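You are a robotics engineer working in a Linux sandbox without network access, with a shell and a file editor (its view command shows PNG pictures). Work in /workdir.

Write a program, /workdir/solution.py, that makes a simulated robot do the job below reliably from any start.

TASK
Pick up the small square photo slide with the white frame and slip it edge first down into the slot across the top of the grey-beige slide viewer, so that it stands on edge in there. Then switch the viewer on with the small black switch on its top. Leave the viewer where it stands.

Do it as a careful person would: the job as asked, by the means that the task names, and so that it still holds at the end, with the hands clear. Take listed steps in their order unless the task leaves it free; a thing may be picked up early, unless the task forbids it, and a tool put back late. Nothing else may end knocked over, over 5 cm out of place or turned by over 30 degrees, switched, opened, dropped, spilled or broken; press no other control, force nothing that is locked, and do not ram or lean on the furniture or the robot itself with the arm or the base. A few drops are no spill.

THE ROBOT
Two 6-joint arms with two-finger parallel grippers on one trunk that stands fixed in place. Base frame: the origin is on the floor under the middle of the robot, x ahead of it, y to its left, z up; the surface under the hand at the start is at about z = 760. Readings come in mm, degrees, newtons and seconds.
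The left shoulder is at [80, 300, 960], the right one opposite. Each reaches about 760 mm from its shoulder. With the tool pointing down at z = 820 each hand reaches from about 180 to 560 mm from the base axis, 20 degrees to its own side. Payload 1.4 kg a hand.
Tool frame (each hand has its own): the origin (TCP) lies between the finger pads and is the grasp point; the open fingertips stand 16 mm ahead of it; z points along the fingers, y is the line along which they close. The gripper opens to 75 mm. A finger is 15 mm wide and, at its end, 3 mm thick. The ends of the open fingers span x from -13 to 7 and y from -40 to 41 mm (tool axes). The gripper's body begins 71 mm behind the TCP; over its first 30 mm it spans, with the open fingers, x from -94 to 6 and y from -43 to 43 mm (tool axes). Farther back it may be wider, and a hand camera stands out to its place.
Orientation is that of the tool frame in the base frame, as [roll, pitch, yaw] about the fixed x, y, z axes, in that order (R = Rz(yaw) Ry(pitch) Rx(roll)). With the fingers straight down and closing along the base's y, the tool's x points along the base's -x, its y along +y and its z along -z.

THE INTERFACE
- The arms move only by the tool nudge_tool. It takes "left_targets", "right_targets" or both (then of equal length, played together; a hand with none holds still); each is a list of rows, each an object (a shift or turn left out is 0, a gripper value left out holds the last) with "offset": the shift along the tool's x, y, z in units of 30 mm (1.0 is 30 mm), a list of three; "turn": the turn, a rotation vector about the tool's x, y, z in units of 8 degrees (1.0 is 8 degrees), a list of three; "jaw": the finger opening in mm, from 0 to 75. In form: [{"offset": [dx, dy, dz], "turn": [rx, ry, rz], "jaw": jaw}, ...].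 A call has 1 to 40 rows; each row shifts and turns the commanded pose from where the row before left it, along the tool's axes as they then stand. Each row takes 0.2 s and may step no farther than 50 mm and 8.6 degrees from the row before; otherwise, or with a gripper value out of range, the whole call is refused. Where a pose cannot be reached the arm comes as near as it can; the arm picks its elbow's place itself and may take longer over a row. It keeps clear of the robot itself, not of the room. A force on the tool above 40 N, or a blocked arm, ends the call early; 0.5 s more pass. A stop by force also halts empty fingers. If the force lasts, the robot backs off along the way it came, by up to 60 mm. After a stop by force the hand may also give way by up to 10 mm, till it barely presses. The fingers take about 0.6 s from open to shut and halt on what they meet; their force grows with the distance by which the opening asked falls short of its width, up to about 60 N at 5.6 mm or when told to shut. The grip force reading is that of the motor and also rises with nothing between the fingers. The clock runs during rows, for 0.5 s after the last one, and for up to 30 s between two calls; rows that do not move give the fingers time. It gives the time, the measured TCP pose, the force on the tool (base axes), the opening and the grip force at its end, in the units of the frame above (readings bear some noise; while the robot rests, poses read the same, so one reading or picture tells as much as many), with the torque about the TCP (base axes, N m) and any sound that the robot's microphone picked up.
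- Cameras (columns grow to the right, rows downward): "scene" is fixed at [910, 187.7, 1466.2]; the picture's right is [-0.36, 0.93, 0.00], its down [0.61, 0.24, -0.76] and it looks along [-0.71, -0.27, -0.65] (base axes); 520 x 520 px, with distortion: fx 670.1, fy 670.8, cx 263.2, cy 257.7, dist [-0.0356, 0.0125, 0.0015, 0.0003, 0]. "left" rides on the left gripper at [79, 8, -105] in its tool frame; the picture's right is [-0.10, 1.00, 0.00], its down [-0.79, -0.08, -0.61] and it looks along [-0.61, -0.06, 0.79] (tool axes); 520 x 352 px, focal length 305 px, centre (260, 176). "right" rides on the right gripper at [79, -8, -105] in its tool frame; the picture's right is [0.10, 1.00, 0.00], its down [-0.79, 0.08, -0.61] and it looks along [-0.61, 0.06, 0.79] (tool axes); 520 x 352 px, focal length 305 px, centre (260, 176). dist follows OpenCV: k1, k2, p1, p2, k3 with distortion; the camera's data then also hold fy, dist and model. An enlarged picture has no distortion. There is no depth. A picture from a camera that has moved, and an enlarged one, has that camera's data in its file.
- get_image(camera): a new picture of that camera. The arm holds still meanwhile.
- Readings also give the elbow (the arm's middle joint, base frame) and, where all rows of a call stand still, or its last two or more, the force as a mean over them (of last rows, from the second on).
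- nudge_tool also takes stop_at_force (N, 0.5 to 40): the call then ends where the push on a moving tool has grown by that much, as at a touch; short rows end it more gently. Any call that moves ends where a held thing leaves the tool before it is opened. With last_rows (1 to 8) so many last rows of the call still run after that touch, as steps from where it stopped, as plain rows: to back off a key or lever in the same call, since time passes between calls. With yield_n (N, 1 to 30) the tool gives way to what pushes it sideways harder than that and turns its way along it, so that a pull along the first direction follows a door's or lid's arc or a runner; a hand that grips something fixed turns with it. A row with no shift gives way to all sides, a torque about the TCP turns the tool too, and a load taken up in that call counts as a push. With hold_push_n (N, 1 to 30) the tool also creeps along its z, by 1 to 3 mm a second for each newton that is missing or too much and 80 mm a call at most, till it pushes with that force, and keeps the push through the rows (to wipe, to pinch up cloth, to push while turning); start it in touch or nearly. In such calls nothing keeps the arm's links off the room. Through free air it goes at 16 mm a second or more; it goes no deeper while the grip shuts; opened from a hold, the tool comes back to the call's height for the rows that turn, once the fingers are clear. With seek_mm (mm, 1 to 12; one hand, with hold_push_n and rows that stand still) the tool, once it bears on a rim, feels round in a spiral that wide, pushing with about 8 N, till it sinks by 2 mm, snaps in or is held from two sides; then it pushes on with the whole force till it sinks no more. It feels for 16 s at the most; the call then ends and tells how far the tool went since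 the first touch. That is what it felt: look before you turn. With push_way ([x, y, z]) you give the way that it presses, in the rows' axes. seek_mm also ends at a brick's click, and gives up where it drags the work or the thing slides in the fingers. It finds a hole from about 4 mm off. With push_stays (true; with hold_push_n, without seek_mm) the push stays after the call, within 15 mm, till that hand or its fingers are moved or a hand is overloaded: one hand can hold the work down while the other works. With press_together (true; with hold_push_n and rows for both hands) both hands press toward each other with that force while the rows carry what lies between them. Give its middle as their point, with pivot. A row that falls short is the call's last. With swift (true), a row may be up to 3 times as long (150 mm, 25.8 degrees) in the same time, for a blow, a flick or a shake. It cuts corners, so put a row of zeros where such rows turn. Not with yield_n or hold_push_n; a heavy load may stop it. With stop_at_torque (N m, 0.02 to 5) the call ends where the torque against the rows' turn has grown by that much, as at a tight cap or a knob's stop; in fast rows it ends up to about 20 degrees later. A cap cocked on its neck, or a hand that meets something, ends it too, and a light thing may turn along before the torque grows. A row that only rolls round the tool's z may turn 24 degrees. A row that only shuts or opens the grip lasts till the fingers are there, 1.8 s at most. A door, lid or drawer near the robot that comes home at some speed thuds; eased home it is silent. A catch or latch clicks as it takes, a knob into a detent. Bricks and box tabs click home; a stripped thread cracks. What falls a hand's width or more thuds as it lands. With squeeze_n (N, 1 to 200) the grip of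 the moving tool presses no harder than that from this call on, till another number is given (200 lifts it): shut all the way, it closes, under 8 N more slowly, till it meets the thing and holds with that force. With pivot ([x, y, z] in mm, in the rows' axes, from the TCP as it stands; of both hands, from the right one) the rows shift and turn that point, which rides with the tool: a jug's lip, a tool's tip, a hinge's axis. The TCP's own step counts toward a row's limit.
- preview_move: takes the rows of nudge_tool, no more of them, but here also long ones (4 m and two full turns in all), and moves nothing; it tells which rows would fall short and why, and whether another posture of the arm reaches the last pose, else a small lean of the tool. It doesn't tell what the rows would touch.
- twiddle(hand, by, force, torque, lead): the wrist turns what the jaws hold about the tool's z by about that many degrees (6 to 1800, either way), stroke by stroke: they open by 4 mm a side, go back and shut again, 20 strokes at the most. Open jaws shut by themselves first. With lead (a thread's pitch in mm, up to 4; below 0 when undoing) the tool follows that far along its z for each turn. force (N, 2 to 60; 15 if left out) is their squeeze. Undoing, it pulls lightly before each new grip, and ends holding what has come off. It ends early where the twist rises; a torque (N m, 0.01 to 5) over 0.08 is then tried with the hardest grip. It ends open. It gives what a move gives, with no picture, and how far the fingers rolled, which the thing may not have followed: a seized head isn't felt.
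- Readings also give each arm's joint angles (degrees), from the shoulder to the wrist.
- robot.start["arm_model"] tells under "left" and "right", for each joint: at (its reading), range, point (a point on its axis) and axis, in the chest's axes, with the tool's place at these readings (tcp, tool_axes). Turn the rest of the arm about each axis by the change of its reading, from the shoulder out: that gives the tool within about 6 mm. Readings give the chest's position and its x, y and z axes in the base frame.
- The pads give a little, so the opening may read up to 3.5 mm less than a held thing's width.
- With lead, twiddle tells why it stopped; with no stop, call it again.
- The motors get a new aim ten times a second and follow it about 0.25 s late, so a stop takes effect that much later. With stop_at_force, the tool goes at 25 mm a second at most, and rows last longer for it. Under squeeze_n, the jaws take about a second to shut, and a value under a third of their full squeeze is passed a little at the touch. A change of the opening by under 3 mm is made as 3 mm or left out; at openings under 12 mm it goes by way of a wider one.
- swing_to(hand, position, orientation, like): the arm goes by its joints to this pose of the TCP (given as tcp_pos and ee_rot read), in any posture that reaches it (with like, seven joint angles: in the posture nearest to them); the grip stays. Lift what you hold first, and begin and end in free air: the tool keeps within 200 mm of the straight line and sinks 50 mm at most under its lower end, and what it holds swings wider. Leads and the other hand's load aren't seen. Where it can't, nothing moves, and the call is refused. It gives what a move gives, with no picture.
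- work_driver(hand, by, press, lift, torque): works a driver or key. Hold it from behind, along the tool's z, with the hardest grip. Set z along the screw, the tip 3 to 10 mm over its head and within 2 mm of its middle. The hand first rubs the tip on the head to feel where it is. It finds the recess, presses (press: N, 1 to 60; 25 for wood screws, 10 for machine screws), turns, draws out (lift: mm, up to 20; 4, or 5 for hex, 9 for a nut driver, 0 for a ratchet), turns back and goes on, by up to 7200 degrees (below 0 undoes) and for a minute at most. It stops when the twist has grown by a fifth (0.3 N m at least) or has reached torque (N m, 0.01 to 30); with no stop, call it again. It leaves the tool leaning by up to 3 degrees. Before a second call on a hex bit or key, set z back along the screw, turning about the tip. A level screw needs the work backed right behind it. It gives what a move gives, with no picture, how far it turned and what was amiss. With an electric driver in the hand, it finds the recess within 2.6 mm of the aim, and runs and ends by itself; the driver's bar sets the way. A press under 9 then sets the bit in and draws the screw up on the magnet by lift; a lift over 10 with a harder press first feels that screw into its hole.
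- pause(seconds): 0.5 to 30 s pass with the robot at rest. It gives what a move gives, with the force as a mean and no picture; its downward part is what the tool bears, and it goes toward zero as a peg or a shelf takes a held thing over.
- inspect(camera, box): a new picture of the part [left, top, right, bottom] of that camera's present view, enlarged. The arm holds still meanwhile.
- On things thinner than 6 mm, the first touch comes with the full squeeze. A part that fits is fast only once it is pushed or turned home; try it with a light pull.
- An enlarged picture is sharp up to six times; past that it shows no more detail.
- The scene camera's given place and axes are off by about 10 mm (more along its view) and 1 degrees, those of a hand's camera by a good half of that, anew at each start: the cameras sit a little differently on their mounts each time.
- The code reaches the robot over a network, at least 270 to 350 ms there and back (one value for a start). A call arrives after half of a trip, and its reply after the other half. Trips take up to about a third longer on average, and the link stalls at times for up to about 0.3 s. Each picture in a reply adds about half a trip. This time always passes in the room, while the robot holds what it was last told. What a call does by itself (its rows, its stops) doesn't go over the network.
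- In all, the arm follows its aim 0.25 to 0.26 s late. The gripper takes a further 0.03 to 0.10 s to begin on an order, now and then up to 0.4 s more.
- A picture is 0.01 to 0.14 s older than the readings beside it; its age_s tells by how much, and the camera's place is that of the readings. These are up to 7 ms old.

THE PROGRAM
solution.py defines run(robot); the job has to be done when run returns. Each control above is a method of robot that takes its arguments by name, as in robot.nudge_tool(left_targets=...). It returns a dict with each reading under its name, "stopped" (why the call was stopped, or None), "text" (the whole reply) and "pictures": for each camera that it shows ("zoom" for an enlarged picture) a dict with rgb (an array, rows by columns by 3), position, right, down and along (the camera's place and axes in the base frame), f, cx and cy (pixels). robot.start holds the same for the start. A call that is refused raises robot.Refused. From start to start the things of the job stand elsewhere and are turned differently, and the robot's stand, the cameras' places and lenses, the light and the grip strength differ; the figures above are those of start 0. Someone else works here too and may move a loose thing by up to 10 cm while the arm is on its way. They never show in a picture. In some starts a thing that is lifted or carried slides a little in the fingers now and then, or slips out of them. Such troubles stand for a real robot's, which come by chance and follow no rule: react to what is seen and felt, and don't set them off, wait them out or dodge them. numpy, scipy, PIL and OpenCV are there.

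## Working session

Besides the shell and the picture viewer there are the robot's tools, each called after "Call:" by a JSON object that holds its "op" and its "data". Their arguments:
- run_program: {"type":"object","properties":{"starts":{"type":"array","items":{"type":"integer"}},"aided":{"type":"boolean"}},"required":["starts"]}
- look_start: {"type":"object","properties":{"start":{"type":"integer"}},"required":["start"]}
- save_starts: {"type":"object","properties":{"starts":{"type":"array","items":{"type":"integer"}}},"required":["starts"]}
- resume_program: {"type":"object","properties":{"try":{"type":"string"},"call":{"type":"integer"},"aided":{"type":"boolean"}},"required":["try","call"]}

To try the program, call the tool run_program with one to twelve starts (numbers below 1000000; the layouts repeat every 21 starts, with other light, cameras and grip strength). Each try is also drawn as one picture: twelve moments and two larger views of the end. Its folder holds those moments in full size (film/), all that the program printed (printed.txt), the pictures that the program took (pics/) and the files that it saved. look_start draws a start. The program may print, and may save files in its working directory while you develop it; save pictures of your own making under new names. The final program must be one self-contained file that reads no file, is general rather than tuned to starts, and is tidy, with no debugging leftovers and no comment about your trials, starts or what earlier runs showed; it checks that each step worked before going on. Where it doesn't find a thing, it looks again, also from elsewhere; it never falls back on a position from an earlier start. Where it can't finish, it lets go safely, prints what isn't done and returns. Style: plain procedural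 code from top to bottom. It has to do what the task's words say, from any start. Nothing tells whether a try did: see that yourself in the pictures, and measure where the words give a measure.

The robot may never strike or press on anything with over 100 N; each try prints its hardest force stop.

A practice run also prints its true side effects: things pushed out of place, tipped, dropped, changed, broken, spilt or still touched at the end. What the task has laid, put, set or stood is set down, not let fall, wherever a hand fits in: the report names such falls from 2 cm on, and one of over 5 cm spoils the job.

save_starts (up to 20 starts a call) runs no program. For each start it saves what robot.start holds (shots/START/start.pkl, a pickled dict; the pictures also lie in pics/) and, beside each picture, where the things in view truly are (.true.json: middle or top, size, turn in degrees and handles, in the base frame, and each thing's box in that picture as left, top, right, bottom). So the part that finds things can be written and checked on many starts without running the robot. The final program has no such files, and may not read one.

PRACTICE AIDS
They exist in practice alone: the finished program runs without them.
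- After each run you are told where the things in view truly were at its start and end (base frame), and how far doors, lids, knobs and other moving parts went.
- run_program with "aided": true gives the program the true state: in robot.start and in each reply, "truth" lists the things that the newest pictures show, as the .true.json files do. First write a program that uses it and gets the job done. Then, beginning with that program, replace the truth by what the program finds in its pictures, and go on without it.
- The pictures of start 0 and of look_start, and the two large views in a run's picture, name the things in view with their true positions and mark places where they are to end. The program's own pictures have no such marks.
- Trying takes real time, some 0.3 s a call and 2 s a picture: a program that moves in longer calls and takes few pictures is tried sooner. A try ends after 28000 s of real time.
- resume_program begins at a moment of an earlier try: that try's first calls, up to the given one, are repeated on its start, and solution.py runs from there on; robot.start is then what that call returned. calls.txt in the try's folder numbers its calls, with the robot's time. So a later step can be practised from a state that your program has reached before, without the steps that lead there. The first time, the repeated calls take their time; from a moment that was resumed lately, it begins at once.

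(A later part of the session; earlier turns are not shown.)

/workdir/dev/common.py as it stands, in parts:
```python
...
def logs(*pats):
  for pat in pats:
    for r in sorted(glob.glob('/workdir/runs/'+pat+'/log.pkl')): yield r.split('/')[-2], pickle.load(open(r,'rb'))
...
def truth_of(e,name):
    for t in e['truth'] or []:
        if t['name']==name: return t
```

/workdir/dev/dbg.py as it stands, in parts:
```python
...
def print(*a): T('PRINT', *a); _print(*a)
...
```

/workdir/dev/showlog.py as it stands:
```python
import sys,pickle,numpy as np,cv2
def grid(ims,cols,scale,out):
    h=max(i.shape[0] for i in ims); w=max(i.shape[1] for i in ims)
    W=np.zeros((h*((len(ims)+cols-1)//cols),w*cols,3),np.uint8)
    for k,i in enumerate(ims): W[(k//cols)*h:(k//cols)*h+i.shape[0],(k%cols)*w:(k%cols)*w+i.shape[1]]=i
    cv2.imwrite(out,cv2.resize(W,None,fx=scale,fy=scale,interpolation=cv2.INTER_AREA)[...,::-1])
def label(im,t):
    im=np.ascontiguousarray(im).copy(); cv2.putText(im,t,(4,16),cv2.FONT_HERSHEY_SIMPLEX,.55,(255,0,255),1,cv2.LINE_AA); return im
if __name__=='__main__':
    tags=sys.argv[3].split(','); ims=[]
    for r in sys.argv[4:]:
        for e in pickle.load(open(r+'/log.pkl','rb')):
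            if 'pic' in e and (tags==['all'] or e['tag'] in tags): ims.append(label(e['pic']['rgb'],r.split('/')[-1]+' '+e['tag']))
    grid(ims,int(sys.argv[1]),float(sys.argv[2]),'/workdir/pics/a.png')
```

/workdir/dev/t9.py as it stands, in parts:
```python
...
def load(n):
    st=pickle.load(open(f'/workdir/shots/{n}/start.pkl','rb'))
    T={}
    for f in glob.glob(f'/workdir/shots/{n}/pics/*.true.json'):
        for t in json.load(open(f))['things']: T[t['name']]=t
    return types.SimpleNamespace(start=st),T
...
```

```bash
cd /workdir; cat runs/022_start53/trace.txt | cut -c1-220; cat dev/showfit.py; cat dev/common.py
```

```text
eye right [ 5.5  0.3  1.5  0.2 -0.  -0.3]
eye left [ 1.9  3.   0.9 -0.2 -0.   0.3]
#0 survey t 11.6 tcp [329.4  16.4 929.8] jaw 75.0 S [570.0, -67.0, 761.0] 0 V [493.0, 70.0, 802.0]
      [0.82, 0.79, 0.44, 0.57, 0.65] [474.6  60.6 762. ] -1.9 tilt [-1.6 -2.5] trust 1.0 
#1 survey t 15.2 tcp [ 328.5 -151.6  931.5] jaw 75.0 S [570.0, -67.0, 761.0] 0 V [493.0, 70.0, 802.0]
      [0.83, 0.47, 0.8, 0.38, 0.43] [479.4  62.8 762.8] -2.9 tilt [-0.8 -2.4] trust 1.0 
      [0.83, 0.47, 0.8, 0.38, 0.43, 1.0] [560.7 -75.4 789.9] -18.1 tilt [ 1.3 -4.3] trust 0.8 
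GRIP right 252 -30 at [560.7 -75.4]
#2 pick t 21.3 tcp [561.4 -77.  876.7] jaw 66.0 S [570.0, -67.0, 761.0] 0 V [493.0, 70.0, 802.0]
PRINT Looking again: the slide is not where it was
#3 survey t 26.6 tcp [329.4  13.7 926. ] jaw 75.0 S [570.0, -67.0, 761.0] 0 V [493.0, 70.0, 802.0]
      [0.88, 0.65, 0.53, 0.86, 0.45] [475.2  60.4 761.4] -0.6 tilt [-1.9 -2.3] trust 1.0 
#4 survey t 30.4 tcp [ 328.2 -149.5  932.1] jaw 75.0 S [570.0, -67.0, 761.0] 0 V [493.0, 70.0, 802.0]
      [0.91, 0.85, 0.48, 0.49, 0.37] [480.5  61.7 760. ] -2.5 tilt [-1.2 -2.2] trust 1.0 
      [0.91, 0.85, 0.48, 0.49, 0.37, 0.95] [557.2 -76.4 793. ] -18.2 tilt [ 1.7 -4.3] trust 0.8 
GRIP right 162 -30 at [557.2 -76.4]
#5 pick t 35.9 tcp [554.1 -76.8 898.4] jaw 66.0 S [570.0, -67.0, 761.0] 0 V [493.0, 70.0, 802.0]
PRINT Looking again: the slide is not where it was
#6 survey t 38.8 tcp [333.7  19.1 926.7] jaw 75.0 S [570.0, -67.0, 761.0] 0 V [493.0, 70.0, 802.0]
      [0.78, 0.81, 0.66, 0.49, 0.49] [465.1  60.9 790. ] -1.8 tilt [-1.7 -7.9] trust 1.0 
      [0.78, 0.81, 0.66, 0.49, 0.49, 0.86] [882.4 597.5 713.7] -0.5 tilt [-3.4 -6.9] trust 0.2 
PRINT Looking again: no hand can get at the slide where it lies
#7 survey t 41.7 tcp [329.6  14.  931.9] jaw 75.0 S [570.0, -67.0, 761.0] 0 V [493.0, 70.0, 802.0]
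      [0.8, 0.66, 0.44, 0.83, 0.5] [474.7  62.1 767.1] -2.4 tilt [-0.8 -3.4] trust 1.0 
#8 survey t 45.2 tcp [ 332.2 -149.7  932.3] jaw 75.0 S [570.0, -67.0, 761.0] 0 V [493.0, 70.0, 802.0]
      [0.86, 0.86, 0.36, 0.52, 0.41] [480.3  62.4 759.9] -2.4 tilt [-1.1 -2.1] trust 1.0 
      [0.86, 0.86, 0.36, 0.52, 0.41, 0.9] [554.7 -75.  798.9] -17.7 tilt [ 2.6 -4.7] trust 0.8 
GRIP right 252 -30 at [554.7 -75. ]
#9 pick t 50.8 tcp [553.4 -76.8 877.7] jaw 66.0 S [570.0, -67.0, 761.0] 0 V [493.0, 70.0, 802.0]
      [1.0] [573.5 -60.6 763. ] 72.8 tilt [ 2.6 -4.7] trust 0.0 
PRINT Looking again: a pose is out of the arm's reach
#10 survey t 57.1 tcp [335.4  18.8 933. ] jaw 75.0 S [570.0, -67.0, 761.0] 0 V [493.0, 70.0, 802.0]
      [0.79, 0.67, 0.61, 0.76, 0.45] [474.   61.6 763.7] -1.9 tilt [-1.2 -2.6] trust 1.0 
#11 survey t 61.0 tcp [ 327.7 -148.1  932.5] jaw 75.0 S [570.0, -67.0, 761.0] 0 V [493.0, 70.0, 802.0]
      [0.88, 0.88, 0.4, 0.45, 0.31] [478.2  61.4 762.2] -2.5 tilt [-0.8 -2.1] trust 1.0 
      [0.88, 0.88, 0.4, 0.45, 0.31, 0.9] [552.7 -73.9 801.5] -18.1 tilt [ 3.1 -4.9] trust 0.8 
GRIP right 162 -30 at [552.7 -73.9]
#12 pick t 66.6 tcp [551.6 -74.1 899.8] jaw 66.0 S [570.0, -67.0, 761.0] 0 V [493.0, 70.0, 802.0]
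PRINT Looking again: the slide is not where it was
#13 survey t 69.9 tcp [329.   12.  924.6] jaw 75.0 S [570.0, -67.0, 761.0] 0 V [493.0, 70.0, 802.0]
      [0.55, 0.81, 0.84, 0.63, 0.91] [473.7  60.5 765.7] -0.2 tilt [-1.5 -3. ] trust 1.0 
      [0.55, 0.81, 0.84, 0.63, 0.91, 1.0] [617.4 -91.1 732.6] -15.2 tilt [-1.4 -2.5] trust 0.1 
PRINT Looking again: no hand can get at the slide where it lies
#14 survey t 72.7 tcp [329.6  16.6 931.3] jaw 75.0 S [570.0, -67.0, 761.0] 0 V [493.0, 70.0, 802.0]
      [0.84, 0.85, 0.69, 0.43, 0.55] [475.4  61.8 765. ] -2.5 tilt [-1.4 -2.9] trust 1.0 
#15 survey t 76.3 tcp [ 328.8 -150.2  928.5] jaw 75.0 S [570.0, -67.0, 761.0] 0 V [493.0, 70.0, 802.0]
      [0.89, 0.88, 0.39, 0.51, 0.27] [479.   62.  761.4] -2.6 tilt [-1.  -2.2] trust 1.0 
      [0.89, 0.88, 0.39, 0.51, 0.27, 0.95] [555.1 -75.7 793.9] -17.6 tilt [ 1.9 -4.2] trust 0.8 
GRIP right 252 -30 at [555.1 -75.7]
#16 pick t 82.1 tcp [554.7 -79.5 889.2] jaw 66.0 S [570.0, -67.0, 761.0] 0 V [493.0, 70.0, 802.0]
      [0.85] [704.2 359.8 829.3] 62.9 tilt [ 7.7 -3. ] trust 0.9 
PRINT Looking again: the slide is not where it was
#17 survey t 87.6 tcp [330.   15.5 929.3] jaw 75.0 S [570.0, -67.0, 761.0] 0 V [493.0, 70.0, 802.0]
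      [0.8, 0.69, 0.88, 0.65, 0.76] [473.9  61.5 764.2] -2.5 tilt [-0.8 -2.6] trust 1.0 
      [0.8, 0.69, 0.88, 0.65, 0.76, 1.0] [559.8 -78.1 774.6] -15.8 tilt [-0.9 -2.5] trust 0.2 
GRIP right 254 -30 at [559.8 -78.1]
#18 pick t 94.2 tcp [559.7 -80.8 899.4] jaw 66.0 S [570.0, -67.0, 761.0] 0 V [493.0, 70.0, 802.0]
PRINT Looking again: the slide is not where it was
#19 survey t 99.7 tcp [329.7  14.9 929.5] jaw 75.0 S [570.0, -67.0, 761.0] 0 V [493.0, 70.0, 802.0]
      [0.9, 0.55, 0.89, 0.46, 0.55] [474.7  60.5 760.2] -0.0 tilt [-2.5 -2.2] trust 1.0 
#20 survey t 103.3 tcp [ 326.1 -151.   930.3] jaw 75.0 S [570.0, -67.0, 761.0] 0 V [493.0, 70.0, 802.0]
      [0.88, 0.86, 0.35, 0.48, 0.86] [478.4  61.1 763.9] -2.6 tilt [-0.8 -2.3] trust 1.0 
      [0.88, 0.86, 0.35, 0.48, 0.86, 0.95] [556.2 -75.8 796. ] -18.2 tilt [ 2.  -4.7] trust 0.8 
GRIP right 162 -30 at [556.2 -75.8]
#21 pick t 108.8 tcp [553.  -78.1 891.3] jaw 66.0 S [570.0, -67.0, 761.0] 0 V [493.0, 70.0, 802.0]
      [1.0] [581.2 -62.6 762.3] -15.1 tilt [ 1.9 -4.7] trust 0.0 
PRINT Looking again: a pose is out of the arm's reach
#22 survey t 111.8 tcp [332.1  18.5 928.4] jaw 75.0 S [570.0, -67.0, 761.0] 0 V [493.0, 70.0, 802.0]
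      [0.77, 0.68, 0.48, 0.76, 0.47] [474.4  60.6 764.9] -2.0 tilt [-1.3 -2.8] trust 1.0 
#23 survey t 115.5 tcp [ 330.2 -150.3  932.6] jaw 75.0 S [570.0, -67.0, 761.0] 0 V [493.0, 70.0, 802.0]
      [0.82, 0.49, 0.51, 0.38, 0.82] [476.9  62.7 770.2] -4.3 tilt [ 0.5 -2.3] trust 1.0 
      [0.82, 0.49, 0.51, 0.38, 0.82, 0.9] [553.9 -74.2 800.1] -18.3 tilt [ 2.9 -4.8] trust 0.8 
GRIP right 252 -30 at [553.9 -74.2]
#24 pick t 121.1 tcp [553.1 -75.1 874.9] jaw 66.0 S [570.0, -67.0, 761.0] 0 V [493.0, 70.0, 802.0]
      [1.0] [573.7 -60.7 762.6] 72.6 tilt [ 2.9 -4.8] trust 0.0 
PRINT Looking again: a pose is out of the arm's reach
#25 survey t 127.6 tcp [333.5  18.3 930. ] jaw 75.0 S [570.0, -67.0, 761.0] 0 V [493.0, 70.0, 802.0]
      [0.77, 0.6, 0.62, 0.79, 0.76] [466.   62.2 789.5] -1.8 tilt [-1.4 -7.7] trust 1.0 
#26 survey t 131.3 tcp [ 329.5 -149.   934.7] jaw 75.0 S [570.0, -67.0, 761.0] 0 V [493.0, 70.0, 802.0]
      [0.91, 0.59, 0.83, 0.39, 0.37] [479.2  61.8 759.8] -1.7 tilt [-1.4 -2.3] trust 1.0 
      [0.91, 0.59, 0.83, 0.39, 0.37, 0.95] [557.1 -74.8 798.3] -18.1 tilt [ 2.1 -4.9] trust 0.8 
GRIP right 162 -30 at [557.1 -74.8]
#27 pick t 136.8 tcp [555.9 -73.8 881.2] jaw 66.0 S [570.0, -67.0, 761.0] 0 V [493.0, 70.0, 802.0]
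      [1.0] [579.2 -61.8 761.6] -16.4 tilt [ 1.9 -4.9] trust 0.0 
PRINT Looking again: a pose is out of the arm's reach
#28 survey t 140.6 tcp [327.3  14.7 929.1] jaw 75.0 S [570.0, -67.0, 761.0] 0 V [493.0, 70.0, 802.0]
      [0.83, 0.46, 0.83, 0.6, 0.49] [474.2  61.  764.1] -1.4 tilt [-1.6 -3. ] trust 1.0 
#29 survey t 144.3 tcp [ 332.8 -149.9  931.5] jaw 75.0 S [570.0, -67.0, 761.0] 0 V [493.0, 70.0, 802.0]
      [0.8, 0.79, 0.36, 0.57, 0.79] [478.8  64.6 764. ] -3.0 tilt [-0.4 -2.2] trust 1.0 
      [0.8, 0.79, 0.36, 0.57, 0.79, 1.0] [562.9 -74.5 784.3] -17.9 tilt [ 1.  -3.6] trust 0.8 
GRIP right 162 -30 at [562.9 -74.5]
#30 pick t 150.1 tcp [559.2 -75.4 897. ] jaw 66.0 S [570.0, -67.0, 761.0] 0 V [493.0, 70.0, 802.0]
PRINT Looking again: the slide is not where it was
PRINT Not done: the slide is not in the slot and the viewer is not switched on: the slide could not be put into the slot
import os; os.chdir('/workdir/dev')
exec(open('common.py').read())
cols,scale,tags=int(sys.argv[1]),float(sys.argv[2]),sys.argv[3].split(','); ims=[]
def want(k,e):
    for t in tags:
        if t=='all' or t==e['tag'] or t==str(k): return True
        if '-' in t and t[0].isdigit() and int(t.split('-')[0])<=k<=int(t.split('-')[1]): return True
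for r in sys.argv[4:]:
    for k,e in enumerate(pickle.load(open('/workdir/'+r+'/log.pkl','rb'))):
        if want(k,e):
            o=e['pic']['rgb'].copy()
            best={}
            for f in e['fits']:
                key=len(f[1])>45
                if key not in best or f[2]>best[key][2]: best[key]=f
            for f in best.values():
                for ed in f[1]:
                    for p in project(e['pic'],carry(f[0],ed[:6].reshape(2,3))): cv2.circle(o,tuple(np.int32(np.clip(np.rint(p),-999,999))),1,(0,255,0) if ed[6]<.5 else (0,128,255),-1)
            ims.append(label(o,r.split('start')[-1]+f" #{k} "+e['tag']+' '+' '.join('%.2f'%f[2] for f in best.values())))
grid(ims,cols,scale,'/workdir/pics/a.png')
import pickle,glob,types,sys,time,warnings
for f in ['p0_models','p1_motion','p2_vision','p3_plan','p4_look']: exec(open(f'/workdir/dev/{f}.py').read())
from showlog import grid,label
np.set_printoptions(precision=2,suppress=True,linewidth=200)
def logs(*pats):
  for pat in pats:
    for r in sorted(glob.glob('/workdir/runs/'+pat+'/log.pkl')): yield r.split('/')[-2], pickle.load(open(r,'rb'))
def draw(im,pic,frame,edges,col=(0,255,0)):
    for e in edges:
        a,b=project(pic,carry(frame,e[:6].reshape(2,3)))
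        cv2.line(im,tuple(np.int32(np.clip(a,-2000,2000)*16)),tuple(np.int32(np.clip(b,-2000,2000)*16)),col if e[6]<.5 else (0,128,255),1,cv2.LINE_AA,4)
def truth_of(e,name):
    for t in e['truth'] or []:
        if t['name']==name: return t
```

```bash
cd /workdir; python3 dev/showfit.py 3 1.0 0,1,2,5,6,9,12,13,16 runs/022_start53
```

```text
(no output)
```

View /workdir/pics/a.png

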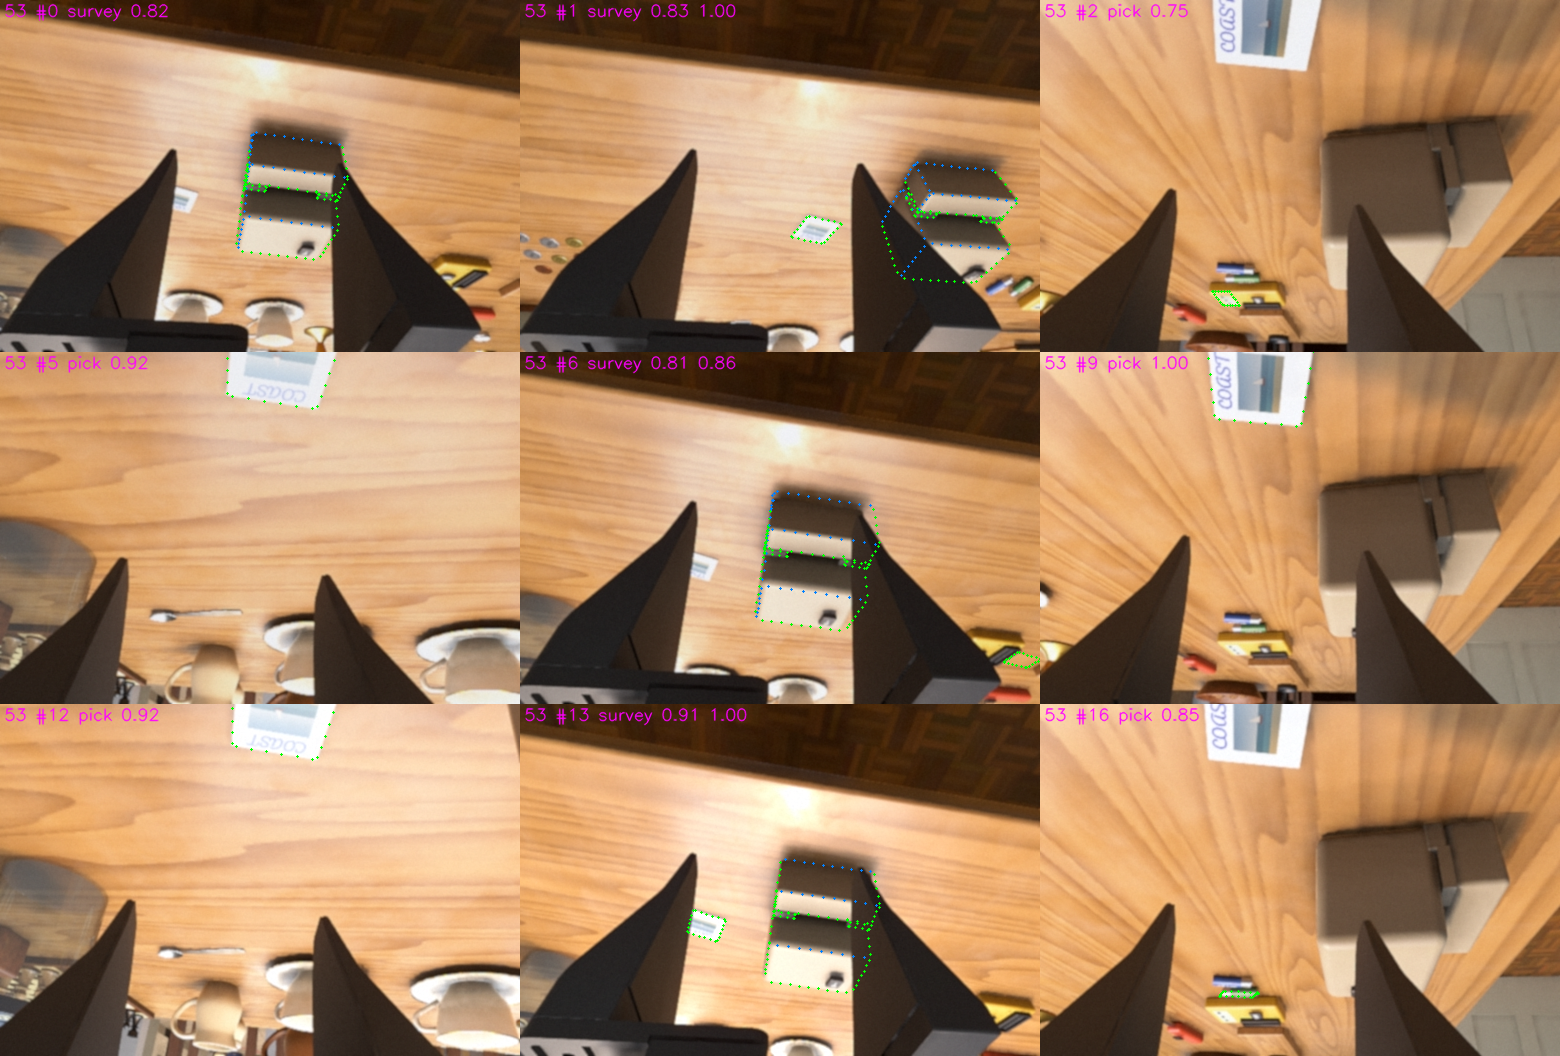

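```bash
cd /workdir; cat runs/022_start52/trace.txt | cut -c1-200 | head -90; grep -c . runs/022_start52/trace.txt; cat runs/022_start52/printed.txt
```

```text
eye right [ 0.  -2.6 -1.5  0.1  0.  -0.2]
eye left [-1.6 -2.3 -5.9 -0.1 -0.   0.1]
#0 survey t 11.3 tcp [327.5  13.7 931.1] jaw 75.0 S [373.0, -151.0, 761.0] 0 V [493.0, 20.0, 802.0]
      [0.82, 0.81, 0.42, 0.6, 0.46] [474.3  19.3 761.2] -2.5 tilt [ 0.7 -0.1] trust 1.0 
      [0.82, 0.81, 0.42, 0.6, 0.46, 1.0] [ 370.5 -151.8  775.6] -4.8 tilt [-1.5 -1.1] trust 0.8 
GRIP right 85 30 at [ 370.5 -151.8]
#1 pick t 18.5 tcp [ 373.5 -167.7  901.8] jaw 66.0 S [373.0, -151.0, 761.0] 0 V [493.0, 20.0, 802.0]
      [1.0] [ 375.1 -157.   759. ] -94.7 tilt [-1.6 -1.1] trust 0.0 
#2 pick t 21.8 tcp [ 373.9 -174.7  807.7] jaw 66.0 S [386.0, -235.0, 761.0] 0 V [493.0, 20.0, 802.0]
PRINT Looking again: the slide is not where it was
#3 survey t 29.4 tcp [329.7  16.  931. ] jaw 75.0 S [386.0, -235.0, 761.0] 0 V [493.0, 20.0, 802.0]
      [0.79, 0.82, 0.42, 0.56, 0.53] [473.3  20.1 760.9] -2.0 tilt [ 0.6 -0.1] trust 1.0 
#4 survey t 32.8 tcp [ 331.2 -148.7  932.4] jaw 75.0 S [386.0, -235.0, 761.0] 0 V [493.0, 20.0, 802.0]
      [0.43, 0.34, 0.79, 0.41, 0.3] [477.1  17.1 757.5] -3.0 tilt [ 0.1 -0.4] trust 1.0 
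      [0.43, 0.34, 0.79, 0.41, 0.3, 1.0] [ 386.4 -237.8  766.2] -6.6 tilt [-0.3 -0.7] trust 0.4 
GRIP right 263 30 at [ 386.4 -237.8]
#5 pick t 38.6 tcp [ 387.  -223.1  890.8] jaw 66.0 S [386.0, -235.0, 761.0] 0 V [493.0, 20.0, 802.0]
      [1.0] [ 388.4 -238.   763.8] 84.2 tilt [-0.3 -0.7] trust 0.0 
#6 pick t 42.8 tcp [ 389.5 -222.2  811.1] jaw 66.0 S [386.0, -235.0, 761.0] 0 V [493.0, 20.0, 802.0]
      [1.0] [ 386.2 -234.2  763.5] 84.2 tilt [ 0.2 -0.6] trust 0.3 
#7 pick t 44.8 tcp [ 388.6 -218.5  786.4] jaw 66.0 S [386.0, -235.0, 761.0] 0 V [493.0, 20.0, 802.0]
      [1.0] [ 385.5 -233.1  763.4] 84.1 tilt [ 0.7 -0.4] trust 0.4 
#8 pick t 46.7 tcp [ 388.3 -218.2  780.2] jaw 66.0 S [386.0, -235.0, 761.0] 0 V [493.0, 20.0, 802.0]
      [0.95] [ 385.1 -232.7  762.8] 84.2 tilt [ 1.2 -0.3] trust 0.4 
#9 pick.check_hold t 50.3 tcp [ 389.7 -219.1  780. ] jaw 49.0 S [389.0, -236.0, 762.0] 0 V [493.0, 20.0, 802.0]
      [1.0, 0.41] held change [ 0.8  1.2  0.5 -0.4  0.2 -1.1] raw [ 0.5 -0.4  0.2]
STOP pick stopped in row 8 (right hand): the held thing left the tool; the commanded pose is now the measured one t 55.0 [ 389.5 -218.1  872.5] 37.2
PRINT Looking again: stopped in row 8 (right hand): the held thing left the tool; the commanded pose is now the measured one
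#10 survey t 61.1 tcp [328.1  14.4 927.5] jaw 75.0 S [386.0, -232.0, 761.0] 0 V [493.0, 20.0, 802.0]
      [0.84, 0.84, 0.43, 0.63, 0.56] [473.3  20.4 761.4] -2.2 tilt [ 0.6 -0.1] trust 1.0 
#11 survey t 64.5 tcp [ 332.2 -149.9  933.6] jaw 75.0 S [386.0, -232.0, 761.0] 0 V [493.0, 20.0, 802.0]
      [0.4, 0.87, 0.36, 0.85, 0.39] [473.6  13.9 763.1] -2.4 tilt [ 0.6 -0.2] trust 1.0 
      [0.4, 0.87, 0.36, 0.85, 0.39, 1.0] [ 388.6 -234.   765.8] -74.0 tilt [ 0.1 -1.2] trust 0.6 
GRIP right 106 30 at [ 388.6 -234. ]
#12 pick t 70.2 tcp [ 392.5 -249.4  892. ] jaw 66.0 S [386.0, -232.0, 761.0] 0 V [493.0, 20.0, 802.0]
      [1.0] [ 384.8 -234.   759.3] -73.8 tilt [ 0.1 -1.2] trust 0.0 
#13 pick t 73.4 tcp [ 390.  -250.   808.6] jaw 66.0 S [386.0, -232.0, 761.0] 0 V [493.0, 20.0, 802.0]
      [1.0] [ 385.9 -232.9  758.6] -73.5 tilt [ 0.2 -1.3] trust 0.2 
#14 pick t 78.4 tcp [ 391.9 -248.6  781.4] jaw 66.0 S [386.0, -232.0, 761.0] 0 V [493.0, 20.0, 802.0]
      [1.0] [ 386.  -231.5  758.8] -73.3 tilt [ 0.2 -1.6] trust 0.4 
#15 pick t 80.3 tcp [ 391.9 -248.4  775.9] jaw 66.0 S [386.0, -232.0, 761.0] 0 V [493.0, 20.0, 802.0]
      [1.0] [ 385.8 -231.3  758.2] -73.2 tilt [ 0. -2.] trust 0.4 
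#16 pick.check_hold t 83.9 tcp [ 392.1 -248.7  776. ] jaw 49.0 S [388.0, -231.0, 762.0] 0 V [493.0, 20.0, 802.0]
      [1.0, 0.52] held change [-0.1 -1.3  0.4  0.6  0.5 -0.2] raw [0.4 0.6 0.5]
#17 pick.check_hold t 88.7 tcp [ 390.4 -247.7  883.8] jaw 49.0 S [386.0, -230.0, 868.0] 0 V [493.0, 20.0, 802.0]
      [0.97, 0.48] held change [-0.   0.   0.1  0.3 -0.2  0. ] raw [ 0.1  0.3 -0.2]
#18 present.check_hold t 94.1 tcp [425.9  16.8 920.1] jaw 49.0 S [433.0, 15.0, 893.0] 67 V [493.0, 20.0, 802.0]
      [0.97, 0.45] held change [0.  0.  0.  0.  0.  0.1] raw [0.3 0.6 0.6]
#19 present.track_viewer t 94.1 tcp [425.9  16.8 920.1] jaw 49.0 S [433.0, 15.0, 893.0] 67 V [493.0, 20.0, 802.0]
      [0.96] [474.4  21.7 763.1] -2.0 tilt [-0.4 -0.6] trust 1.0 edge [-48.8  -6.  110.5] rot [-0.  22.3 -0.5]
#20 present.check_hold t 97.0 tcp [440.9  22.6 878.2] jaw 49.0 S [458.0, 19.0, 856.0] 90 V [493.0, 20.0, 802.0]
      [1.0, 0.39] held change [ 0.  -0.   0.  -0.   0.   0.1] raw [-0.5  0.3 -2.7]
#21 present.track_viewer t 97.0 tcp [440.9  22.6 878.2] jaw 49.0 S [457.0, 19.0, 856.0] 90 V [493.0, 20.0, 802.0]
      [0.89] [472.2  23.5 763.7] -1.4 tilt [-1.2 -0.5] trust 0.8 edge [-14.3  -1.7  71.2] rot [-0.7  0.2 -1.1]
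#22 enter_slot.check_hold t 102.6 tcp [450.   23.  862.3] jaw 49.0 S [467.0, 20.0, 840.0] 92 V [493.0, 20.0, 802.0]
      [1.0, 0.41] held change [-0.  0. -0.  0.  0.  0.] raw [-0.4  0.1 -3.1]
#23 enter_slot.track_viewer t 102.6 tcp [450.   23.  862.3] jaw 49.0 S [467.0, 20.0, 840.0] 92 V [493.0, 20.0, 802.0]
      [0.89] [472.3  23.3 764. ] -1.6 tilt [-1.3 -0.4] trust 0.5 edge [-3.8 -0.3 55.6] rot [-0.4 -1.8  0.3]
      EDGE est -3.8 -0.3 55.6 true -2.6 0.0 55.0
#24 enter_slot.check_hold t 105.9 tcp [454.4  22.9 860.6] jaw 49.0 S [470.0, 21.0, 839.0] 92 V [493.0, 20.0, 802.0]
      [1.0, 0.44] held change [-0. -0.  0. -0. -0.  0.] raw [-0.4  0.1 -3.1]
#25 enter_slot.track_viewer t 105.9 tcp [454.4  22.9 860.6] jaw 49.0 S [470.0, 21.0, 839.0] 92 V [493.0, 20.0, 802.0]
      [0.87] [473.   22.  763.3] -1.6 tilt [-1.4 -0.2] trust 0.5 edge [-0.1  1.2 54.7] rot [ 0.1 -1.9 -0.1]
      EDGE est -0.1 1.2 54.7 true 0.4 1.0 54.0
#26 enter_slot.check_hold t 109.1 tcp [455.5  21.6 859.8] jaw 49.0 S [472.0, 20.0, 838.0] 92 V [493.0, 20.0, 802.0]
      [1.0, 0.45] held change [ 0. -0.  0.  0. -0.  0.] raw [-0.3  0.  -3.1]
#27 enter_slot.track_viewer t 109.1 tcp [455.5  21.6 859.8] jaw 49.0 S [472.0, 20.0, 838.0] 92 V [493.0, 20.0, 802.0]
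      [0.83] [472.6  22.  763.6] -1.2 tilt [-1.5 -0. ] trust 0.5 edge [ 1.4 -0.1 53.6] rot [ 0.2 -1.8 -0.6]
      EDGE est 1.4 -0.1 53.6 true 2.4 0.0 53.0
#28 enter_slot.check_hold t 112.0 tcp [453.8  22.3 846.9] jaw 49.0 S [471.0, 19.0, 826.0] 92 V [493.0, 20.0, 802.0]
      [1.0, 0.52] held change [-0.1  0.   0.1 -0.9 -6.1  0. ] raw [ 0.1 -0.9 -6.1]
#29 enter_slot.track_viewer t 112.0 tcp [453.8  22.3 846.9] jaw 49.0 S [471.0, 19.0, 826.0] 92 V [493.0, 20.0, 802.0]
      [0.7] [471.6  23.4 763.9] -0.6 tilt [-1.8 -0.1] trust 0.5 edge [-2.  -1.1 40.6] rot [-0.7  4.2  0.6]
      EDGE est -2.0 -1.1 40.6 true 1.4 -1.0 41.0
#30 face_viewer t 124.4 tcp [398.2  24.8 925.1] jaw 75.0 S [469.0, 20.0, 807.0] 97 V [493.0, 20.0, 802.0]
      [0.91, 0.51, 0.39, 0.92, 0.34] [474.4  19.3 762.4] -2.3 tilt [-0.1 -0.2] trust 1.0 
#31 stands_in_slot t 124.4 tcp [398.2  24.8 925.1] jaw 75.0 S [469.0, 20.0, 807.0] 97 V [493.0, 20.0, 802.0]
      [0.93, 0.53] False [  1.6   0.3   5.7  -0.4 -12.    0.4]
PRINT Looking again: the slide is not seen standing in the slot
#32 survey t 127.6 tcp [331.4  14.1 924.6] jaw 75.0 S [469.0, 20.0, 807.0] 97 V [493.0, 20.0, 802.0]
      [0.87, 0.86, 0.5, 0.65, 0.86] [472.8  21.1 761.4] -2.2 tilt [0.7 0. ] trust 1.0 
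#33 survey t 131.0 tcp [ 326.7 -150.2  931.1] jaw 75.0 S [469.0, 20.0, 807.0] 97 V [493.0, 20.0, 802.0]
      [0.38, 0.79, 0.38, 0.35, 0.44] [475.2  17.2 766.1] -3.8 tilt [ 1.6 -0.7] trust 1.0 
#34 survey t 134.3 tcp [380.8 -74.7 919.7] jaw 75.0 S [469.0, 20.0, 807.0] 97 V [493.0, 20.0, 802.0]
      [0.84, 0.89, 0.4, 0.52, 0.16] [473.4  19.9 759.7] -0.8 tilt [ 0.5 -0. ] trust 1.0 
#35 survey t 137.2 tcp [268.6 -38.7 929.3] jaw 75.0 S [469.0, 20.0, 807.0] 97 V [493.0, 20.0, 802.0]
      [0.84, 0.61, 0.59, 0.88, 0.9] [477.1  11.9 765.2] 0.5 tilt [-1.5 -1.8] trust 1.0 
#36 survey t 140.9 tcp [ 379.6 -236.2  915.6] jaw 75.0 S [469.0, 20.0, 807.0] 97 V [493.0, 20.0, 802.0]
#37 survey t 143.8 tcp [ 436.7 -161.2  920.7] jaw 75.0 S [469.0, 20.0, 807.0] 97 V [493.0, 20.0, 802.0]
      [0.82, 0.45, 0.53, 0.41, 0.81] [474.8  21.2 760.7] -1.1 tilt [ 0.8 -0.1] trust 1.0 
194
Looking again: the slide is not where it was
Looking again: stopped in row 8 (right hand): the held thing left the tool; the commanded pose is now the measured one
Looking again: the slide is not seen standing in the slot
Looking again: the slide was not found
Looking again: no hand can get at the slide where it lies
Looking again: the viewer was not found
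Looking again: the viewer was not found
Looking again: the viewer was not found
Looking again: the viewer was not found
Looking again: the slide was not found
Looking again: the slide was not found
Looking again: the slide was not found
Not done: the slide is not in the slot and the viewer is not switched on: the slide could not be put into the slot
```

```bash
cd /workdir; cat > dev/t26.py <<'E'
exec(open('/workdir/dev/common.py').read())
for name,log in logs('*'):
    last=None
    for k,e in enumerate(log):
        if not isinstance(e,dict) or 'truth' not in e: break
        s=truth_of(e,'photo slide'); v=truth_of(e,'slide viewer')
        if not s: continue
        c=np.array(s['centre'])
        if last is not None and c[2]<763 and last[2]<763 and np.linalg.norm(c-last)>20 and e.get('held') is None and lastheld is None:
            print(name,k,e['tag'],last[:2],'->',c[:2],'d',np.linalg.norm(c-last).round(),'turn',lt,s.get('turn'),'V',v and v['centre'][:2])
        last=c; lt=s.get('turn'); lastheld=e.get('held')
E
python3 dev/t26.py; python3 - <<'E'
import pickle
m=pickle.load(open('/workdir/runs/022_start52/moves.pkl','rb'))[1]
print(m['right']['range'], m['right']['at'])
l=pickle.load(open('/workdir/runs/022_start52/log.pkl','rb'))
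print(l[0]['truth'])
E
```

```text
011_start0 14 s2 [ 422. -151.] -> [ 452. -227.] d 82.0 turn None None V [493.0, 70.0]
013_start14 5 lean35 [ 382. -141.] -> [363. -81.] d 63.0 turn None None V [443.0, 20.0]
013_start14 6 lean35 [363. -81.] -> [354. -51.] d 31.0 turn None None V [443.0, 20.0]
013_start4 5 lean35 [ 384. -172.] -> [ 356. -110.] d 68.0 turn None None V [443.0, 70.0]
014_start10 6 lean35 [ 373. -151.] -> [ 408. -200.] d 60.0 turn None None V [493.0, 20.0]
020_start0 2 pick [ 422. -151.] -> [ 511. -173.] d 92.0 turn None None V [493.0, 70.0]
020_start1 2 pick [ 462. -241.] -> [ 395. -284.] d 80.0 turn None None V [493.0, 20.0]
022_start49 2 pick [ 525. -153.] -> [ 440. -124.] d 90.0 turn None None V [543.0, 20.0]
022_start51 7 pick [ 575. -154.] -> [527. -90.] d 80.0 turn None None V [543.0, 20.0]
022_start52 2 pick [ 373. -151.] -> [ 386. -235.] d 85.0 turn None None V [493.0, 20.0]
[[-148.0, 173.0], [-88.0, 118.0], [0.0, 0.0], [2.0, 175.0], [-88.0, 88.0], [2.0, 178.0], [-118.0, 118.0]] [-0.29, 26.82, 0.0, 93.28, 59.85, 90.36, -0.29]
[{'name': 'photo slide', 'centre': [373.0, -151.0, 761.0], 'size': [50.0, 50.0, 3.0], 'yaw': 86.0, 'tilt': 0, 'foot_top_z': [760.0, 763.0]}, {'name': 'slide viewer slot', 'top': [471.0, 20.0, 782.0], 'size': [56.0, 7.0], 'yaw': 90.0}, {'name': 'slide viewer switch', 'centre': [519.0, 45.0, 849.0], 'handles': [[510.0, 45.0, 853.0]], 'moves': 'turns', 'axis': [0.0, -1.0, 0.0], 'pivot': [518.0, 45.0, 845.0], 'now': -0.0, 'shut_open': [0.0, 24.0]}, {'name': 'slide viewer', 'centre': [493.0, 20.0, 802.0], 'size': [100.0, 112.0, 85.0], 'yaw': 90.0, 'tilt': 0, 'foot_top_z': [760.0, 845.0]}, {'name': 'battery tester', 'centre': [690.0, 350.0, 773.0], 'size': [85.0, 110.0, 27.0], 'yaw': -90.0, 'tilt': 0, 'foot_top_z': [760.0, 787.0]},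 {'name': 'rechargeable battery', 'centre': [680.0, 270.0, 767.0], 'size': [14.0, 50.0, 14.0], 'yaw': 90.0, 'tilt': 0, 'foot_top_z': [760.0, 774.0]}, {'name': 'rechargeable battery', 'centre': [680.0, 230.0, 767.0], 'size': [14.0, 50.0, 14.0], 'yaw': -105.0, 'tilt': 0, 'foot_top_z': [760.0, 774.0]}]
```

```bash
cd /workdir; cat dev/t9.py; ls shots | head -50 | tr '\n' ' '; ls shots/0 shots/0/pics; python3 - <<'E'
import json,glob
for n in range(21):
    t=json.load(open(glob.glob(f'/workdir/shots/{n}/pics/*scene*.true.json')[0]))
    t=t if isinstance(t,list) else t.get('things',t)
    s=[x for x in t if x['name']=='photo slide']; v=[x for x in t if x['name']=='slide viewer']
    o=sorted([(round(((x['centre'][0]-s[0]['centre'][0])**2+(x['centre'][1]-s[0]['centre'][1])**2)**.5),x['name'],x['centre'][:2],x.get('size')) for x in t if 'centre' in x and 'slide' not in x['name']])[:2] if s else None
    print(n,s and (s[0]['centre'][:2],s[0]['yaw']),v[0]['centre'][:2],o)
E
```

```text
exec(open('common.py').read())
import json
def load(n):
    st=pickle.load(open(f'/workdir/shots/{n}/start.pkl','rb'))
    T={}
    for f in glob.glob(f'/workdir/shots/{n}/pics/*.true.json'):
        for t in json.load(open(f))['things']: T[t['name']]=t
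    return types.SimpleNamespace(start=st),T
if __name__=='__main__':
  for n in range(21):
    rb,T=load(n)
    if 'photo slide' not in T or 'slide viewer' not in T:
        rb,T=load(n+21) if n+21<40 else (rb,T)
        if 'photo slide' not in T or 'slide viewer' not in T: print(n,'?'); continue
    arms=[make_arm(rb,h) for h in('left','right')]
    V=pose(np.array(T['slide viewer']['centre'])*[1,1,0]+[-22,0,760]); S=pose(np.array(T['photo slide']['centre'])*[1,1,0]+[0,0,763],turn([0,0,T['photo slide']['yaw']]))
    t0=time.time()
    o=sorted([(round(c),a['hand'][0],round(h%360),l) for a in arms for c,h,l in grip_options(a,S,V,GOOD_LEANS)])
    o2=sorted([(round(c),a['hand'][0],round(h%360),l) for a in arms for c,h,l in grip_options(a,S,V,OTHER_LEANS)])
    print(n,V[:2,3],S[:2,3],o[:3],'|',o2[:2],round(time.time()-t0,1))
0 1 10 11 12 13 14 15 16 17 18 19 2 20 21 22 23 24 25 26 27 28 29 3 30 31 32 33 34 35 36 37 38 39 4 5 6 7 8 9 shots/0:
pics
start.pkl

shots/0/pics:
000_left.json
000_left.png
000_left.true.json
000_right.json
000_right.png
000_right.true.json
000_scene.json
000_scene.png
000_scene.true.json
0 ([422.0, -151.0], -104.0) [493.0, 70.0] [(339, 'coin', [640.0, -410.0], [23.0, 23.0, 3.0]), (366, 'coin', [680.0, -410.0], [26.0, 26.0, 2.0])]
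1 ([462.0, -241.0], -22.0) [493.0, 20.0] [(282, 'coin', [640.0, -460.0], [23.0, 23.0, 3.0]), (309, 'coin', [680.0, -460.0], [26.0, 26.0, 2.0])]
2 ([340.0, 4.0], 9.0) [443.0, 20.0] [(368, 'rechargeable battery', [630.0, 230.0], [14.0, 50.0, 14.0]), (394, 'rechargeable battery', [630.0, 270.0], [14.0, 50.0, 14.0])]
3 ([444.0, -229.0], -96.0) [443.0, 20.0] [(273, 'coin', [590.0, -460.0], [23.0, 23.0, 3.0]), (291, 'money jar lid', [699.0, -370.0], None)]
4 ([384.0, -172.0], 122.0) [443.0, 70.0] [(348, 'money jar lid', [699.0, -320.0], None), (353, 'counting money jar', [705.0, -320.0], [112.0, 120.0, 140.0])]
5 ([506.0, -199.0], 56.0) [493.0, 20.0] [(293, 'coin', [640.0, -460.0], [23.0, 23.0, 3.0]), (297, 'money jar lid', [749.0, -370.0], None)]
6 ([378.0, -96.0], 138.0) [493.0, 70.0] [(409, 'coin', [640.0, -410.0], [23.0, 23.0, 3.0]), (433, 'money jar lid', [749.0, -320.0], None)]
7 ([525.0, -153.0], -54.0) [543.0, 20.0] [(411, 'coin', [685.0, -532.0], [24.0, 24.0, 2.0]), (434, 'rechargeable battery', [730.0, 230.0], [14.0, 50.0, 14.0])]
8 ([328.0, -35.0], -34.0) [443.0, 20.0] [(402, 'rechargeable battery', [630.0, 230.0], [14.0, 50.0, 14.0]), (429, 'rechargeable battery', [630.0, 270.0], [14.0, 50.0, 14.0])]
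9 ([575.0, -154.0], 59.0) [543.0, 20.0] [(414, 'rechargeable battery', [730.0, 230.0], [14.0, 50.0, 14.0]), (451, 'rechargeable battery', [730.0, 270.0], [14.0, 50.0, 14.0])]
10 ([373.0, -151.0], 86.0) [493.0, 20.0] [(408, 'coin', [640.0, -460.0], [23.0, 23.0, 3.0]), (435, 'money jar lid', [749.0, -370.0], None)]
11 ([570.0, -67.0], -106.0) [493.0, 70.0] [(310, 'money jar lid', [749.0, -320.0], None), (313, 'counting money jar', [755.0, -320.0], [112.0, 120.0, 140.0])]
12 ([516.0, -213.0], -83.0) [493.0, -30.0] [(312, 'money jar lid', [749.0, -420.0], None), (316, 'counting money jar', [755.0, -420.0], [112.0, 120.0, 140.0])]
13 ([515.0, -133.0], 155.0) [443.0, 20.0] [(300, 'money jar lid', [699.0, -370.0], None), (304, 'counting money jar', [705.0, -370.0], [112.0, 120.0, 140.0])]
14 ([382.0, -141.0], -119.0) [443.0, 20.0] [(396, 'counting money jar', [705.0, -370.0], [112.0, 120.0, 140.0]), (414, 'coin', [595.0, -496.0], [27.0, 27.0, 2.0])]
15 ([467.0, -77.0], -22.0) [543.0, 70.0] [(401, 'coin', [690.0, -410.0], [23.0, 23.0, 3.0]), (411, 'money jar lid', [799.0, -320.0], None)]
16 ([445.0, -205.0], -179.0) [493.0, -30.0] [(362, 'coin', [640.0, -510.0], [23.0, 23.0, 3.0]), (372, 'money jar lid', [749.0, -420.0], None)]
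17 ([516.0, -172.0], 112.0) [493.0, 70.0] [(268, 'coin', [640.0, -410.0], [23.0, 23.0, 3.0]), (276, 'money jar lid', [749.0, -320.0], None)]
18 ([376.0, 10.0], 31.0) [493.0, 20.0] [(375, 'rechargeable battery', [680.0, 230.0], [14.0, 50.0, 14.0]), (400, 'rechargeable battery', [680.0, 270.0], [14.0, 50.0, 14.0])]
19 ([451.0, -96.0], -40.0) [443.0, 20.0] [(370, 'money jar lid', [699.0, -370.0], None), (372, 'rechargeable battery', [630.0, 230.0], [14.0, 50.0, 14.0])]
20 ([429.0, -167.0], 141.0) [493.0, 70.0] [(360, 'counting money jar', [755.0, -320.0], [112.0, 120.0, 140.0]), (513, 'rechargeable battery', [680.0, 280.0], [14.0, 50.0, 14.0])]
```

```bash
cd /workdir; python3 dev/showfit.py 3 1.0 6,10,16,18,21,37,47,77,78 runs/022_start51
```

```text
(no output)
```

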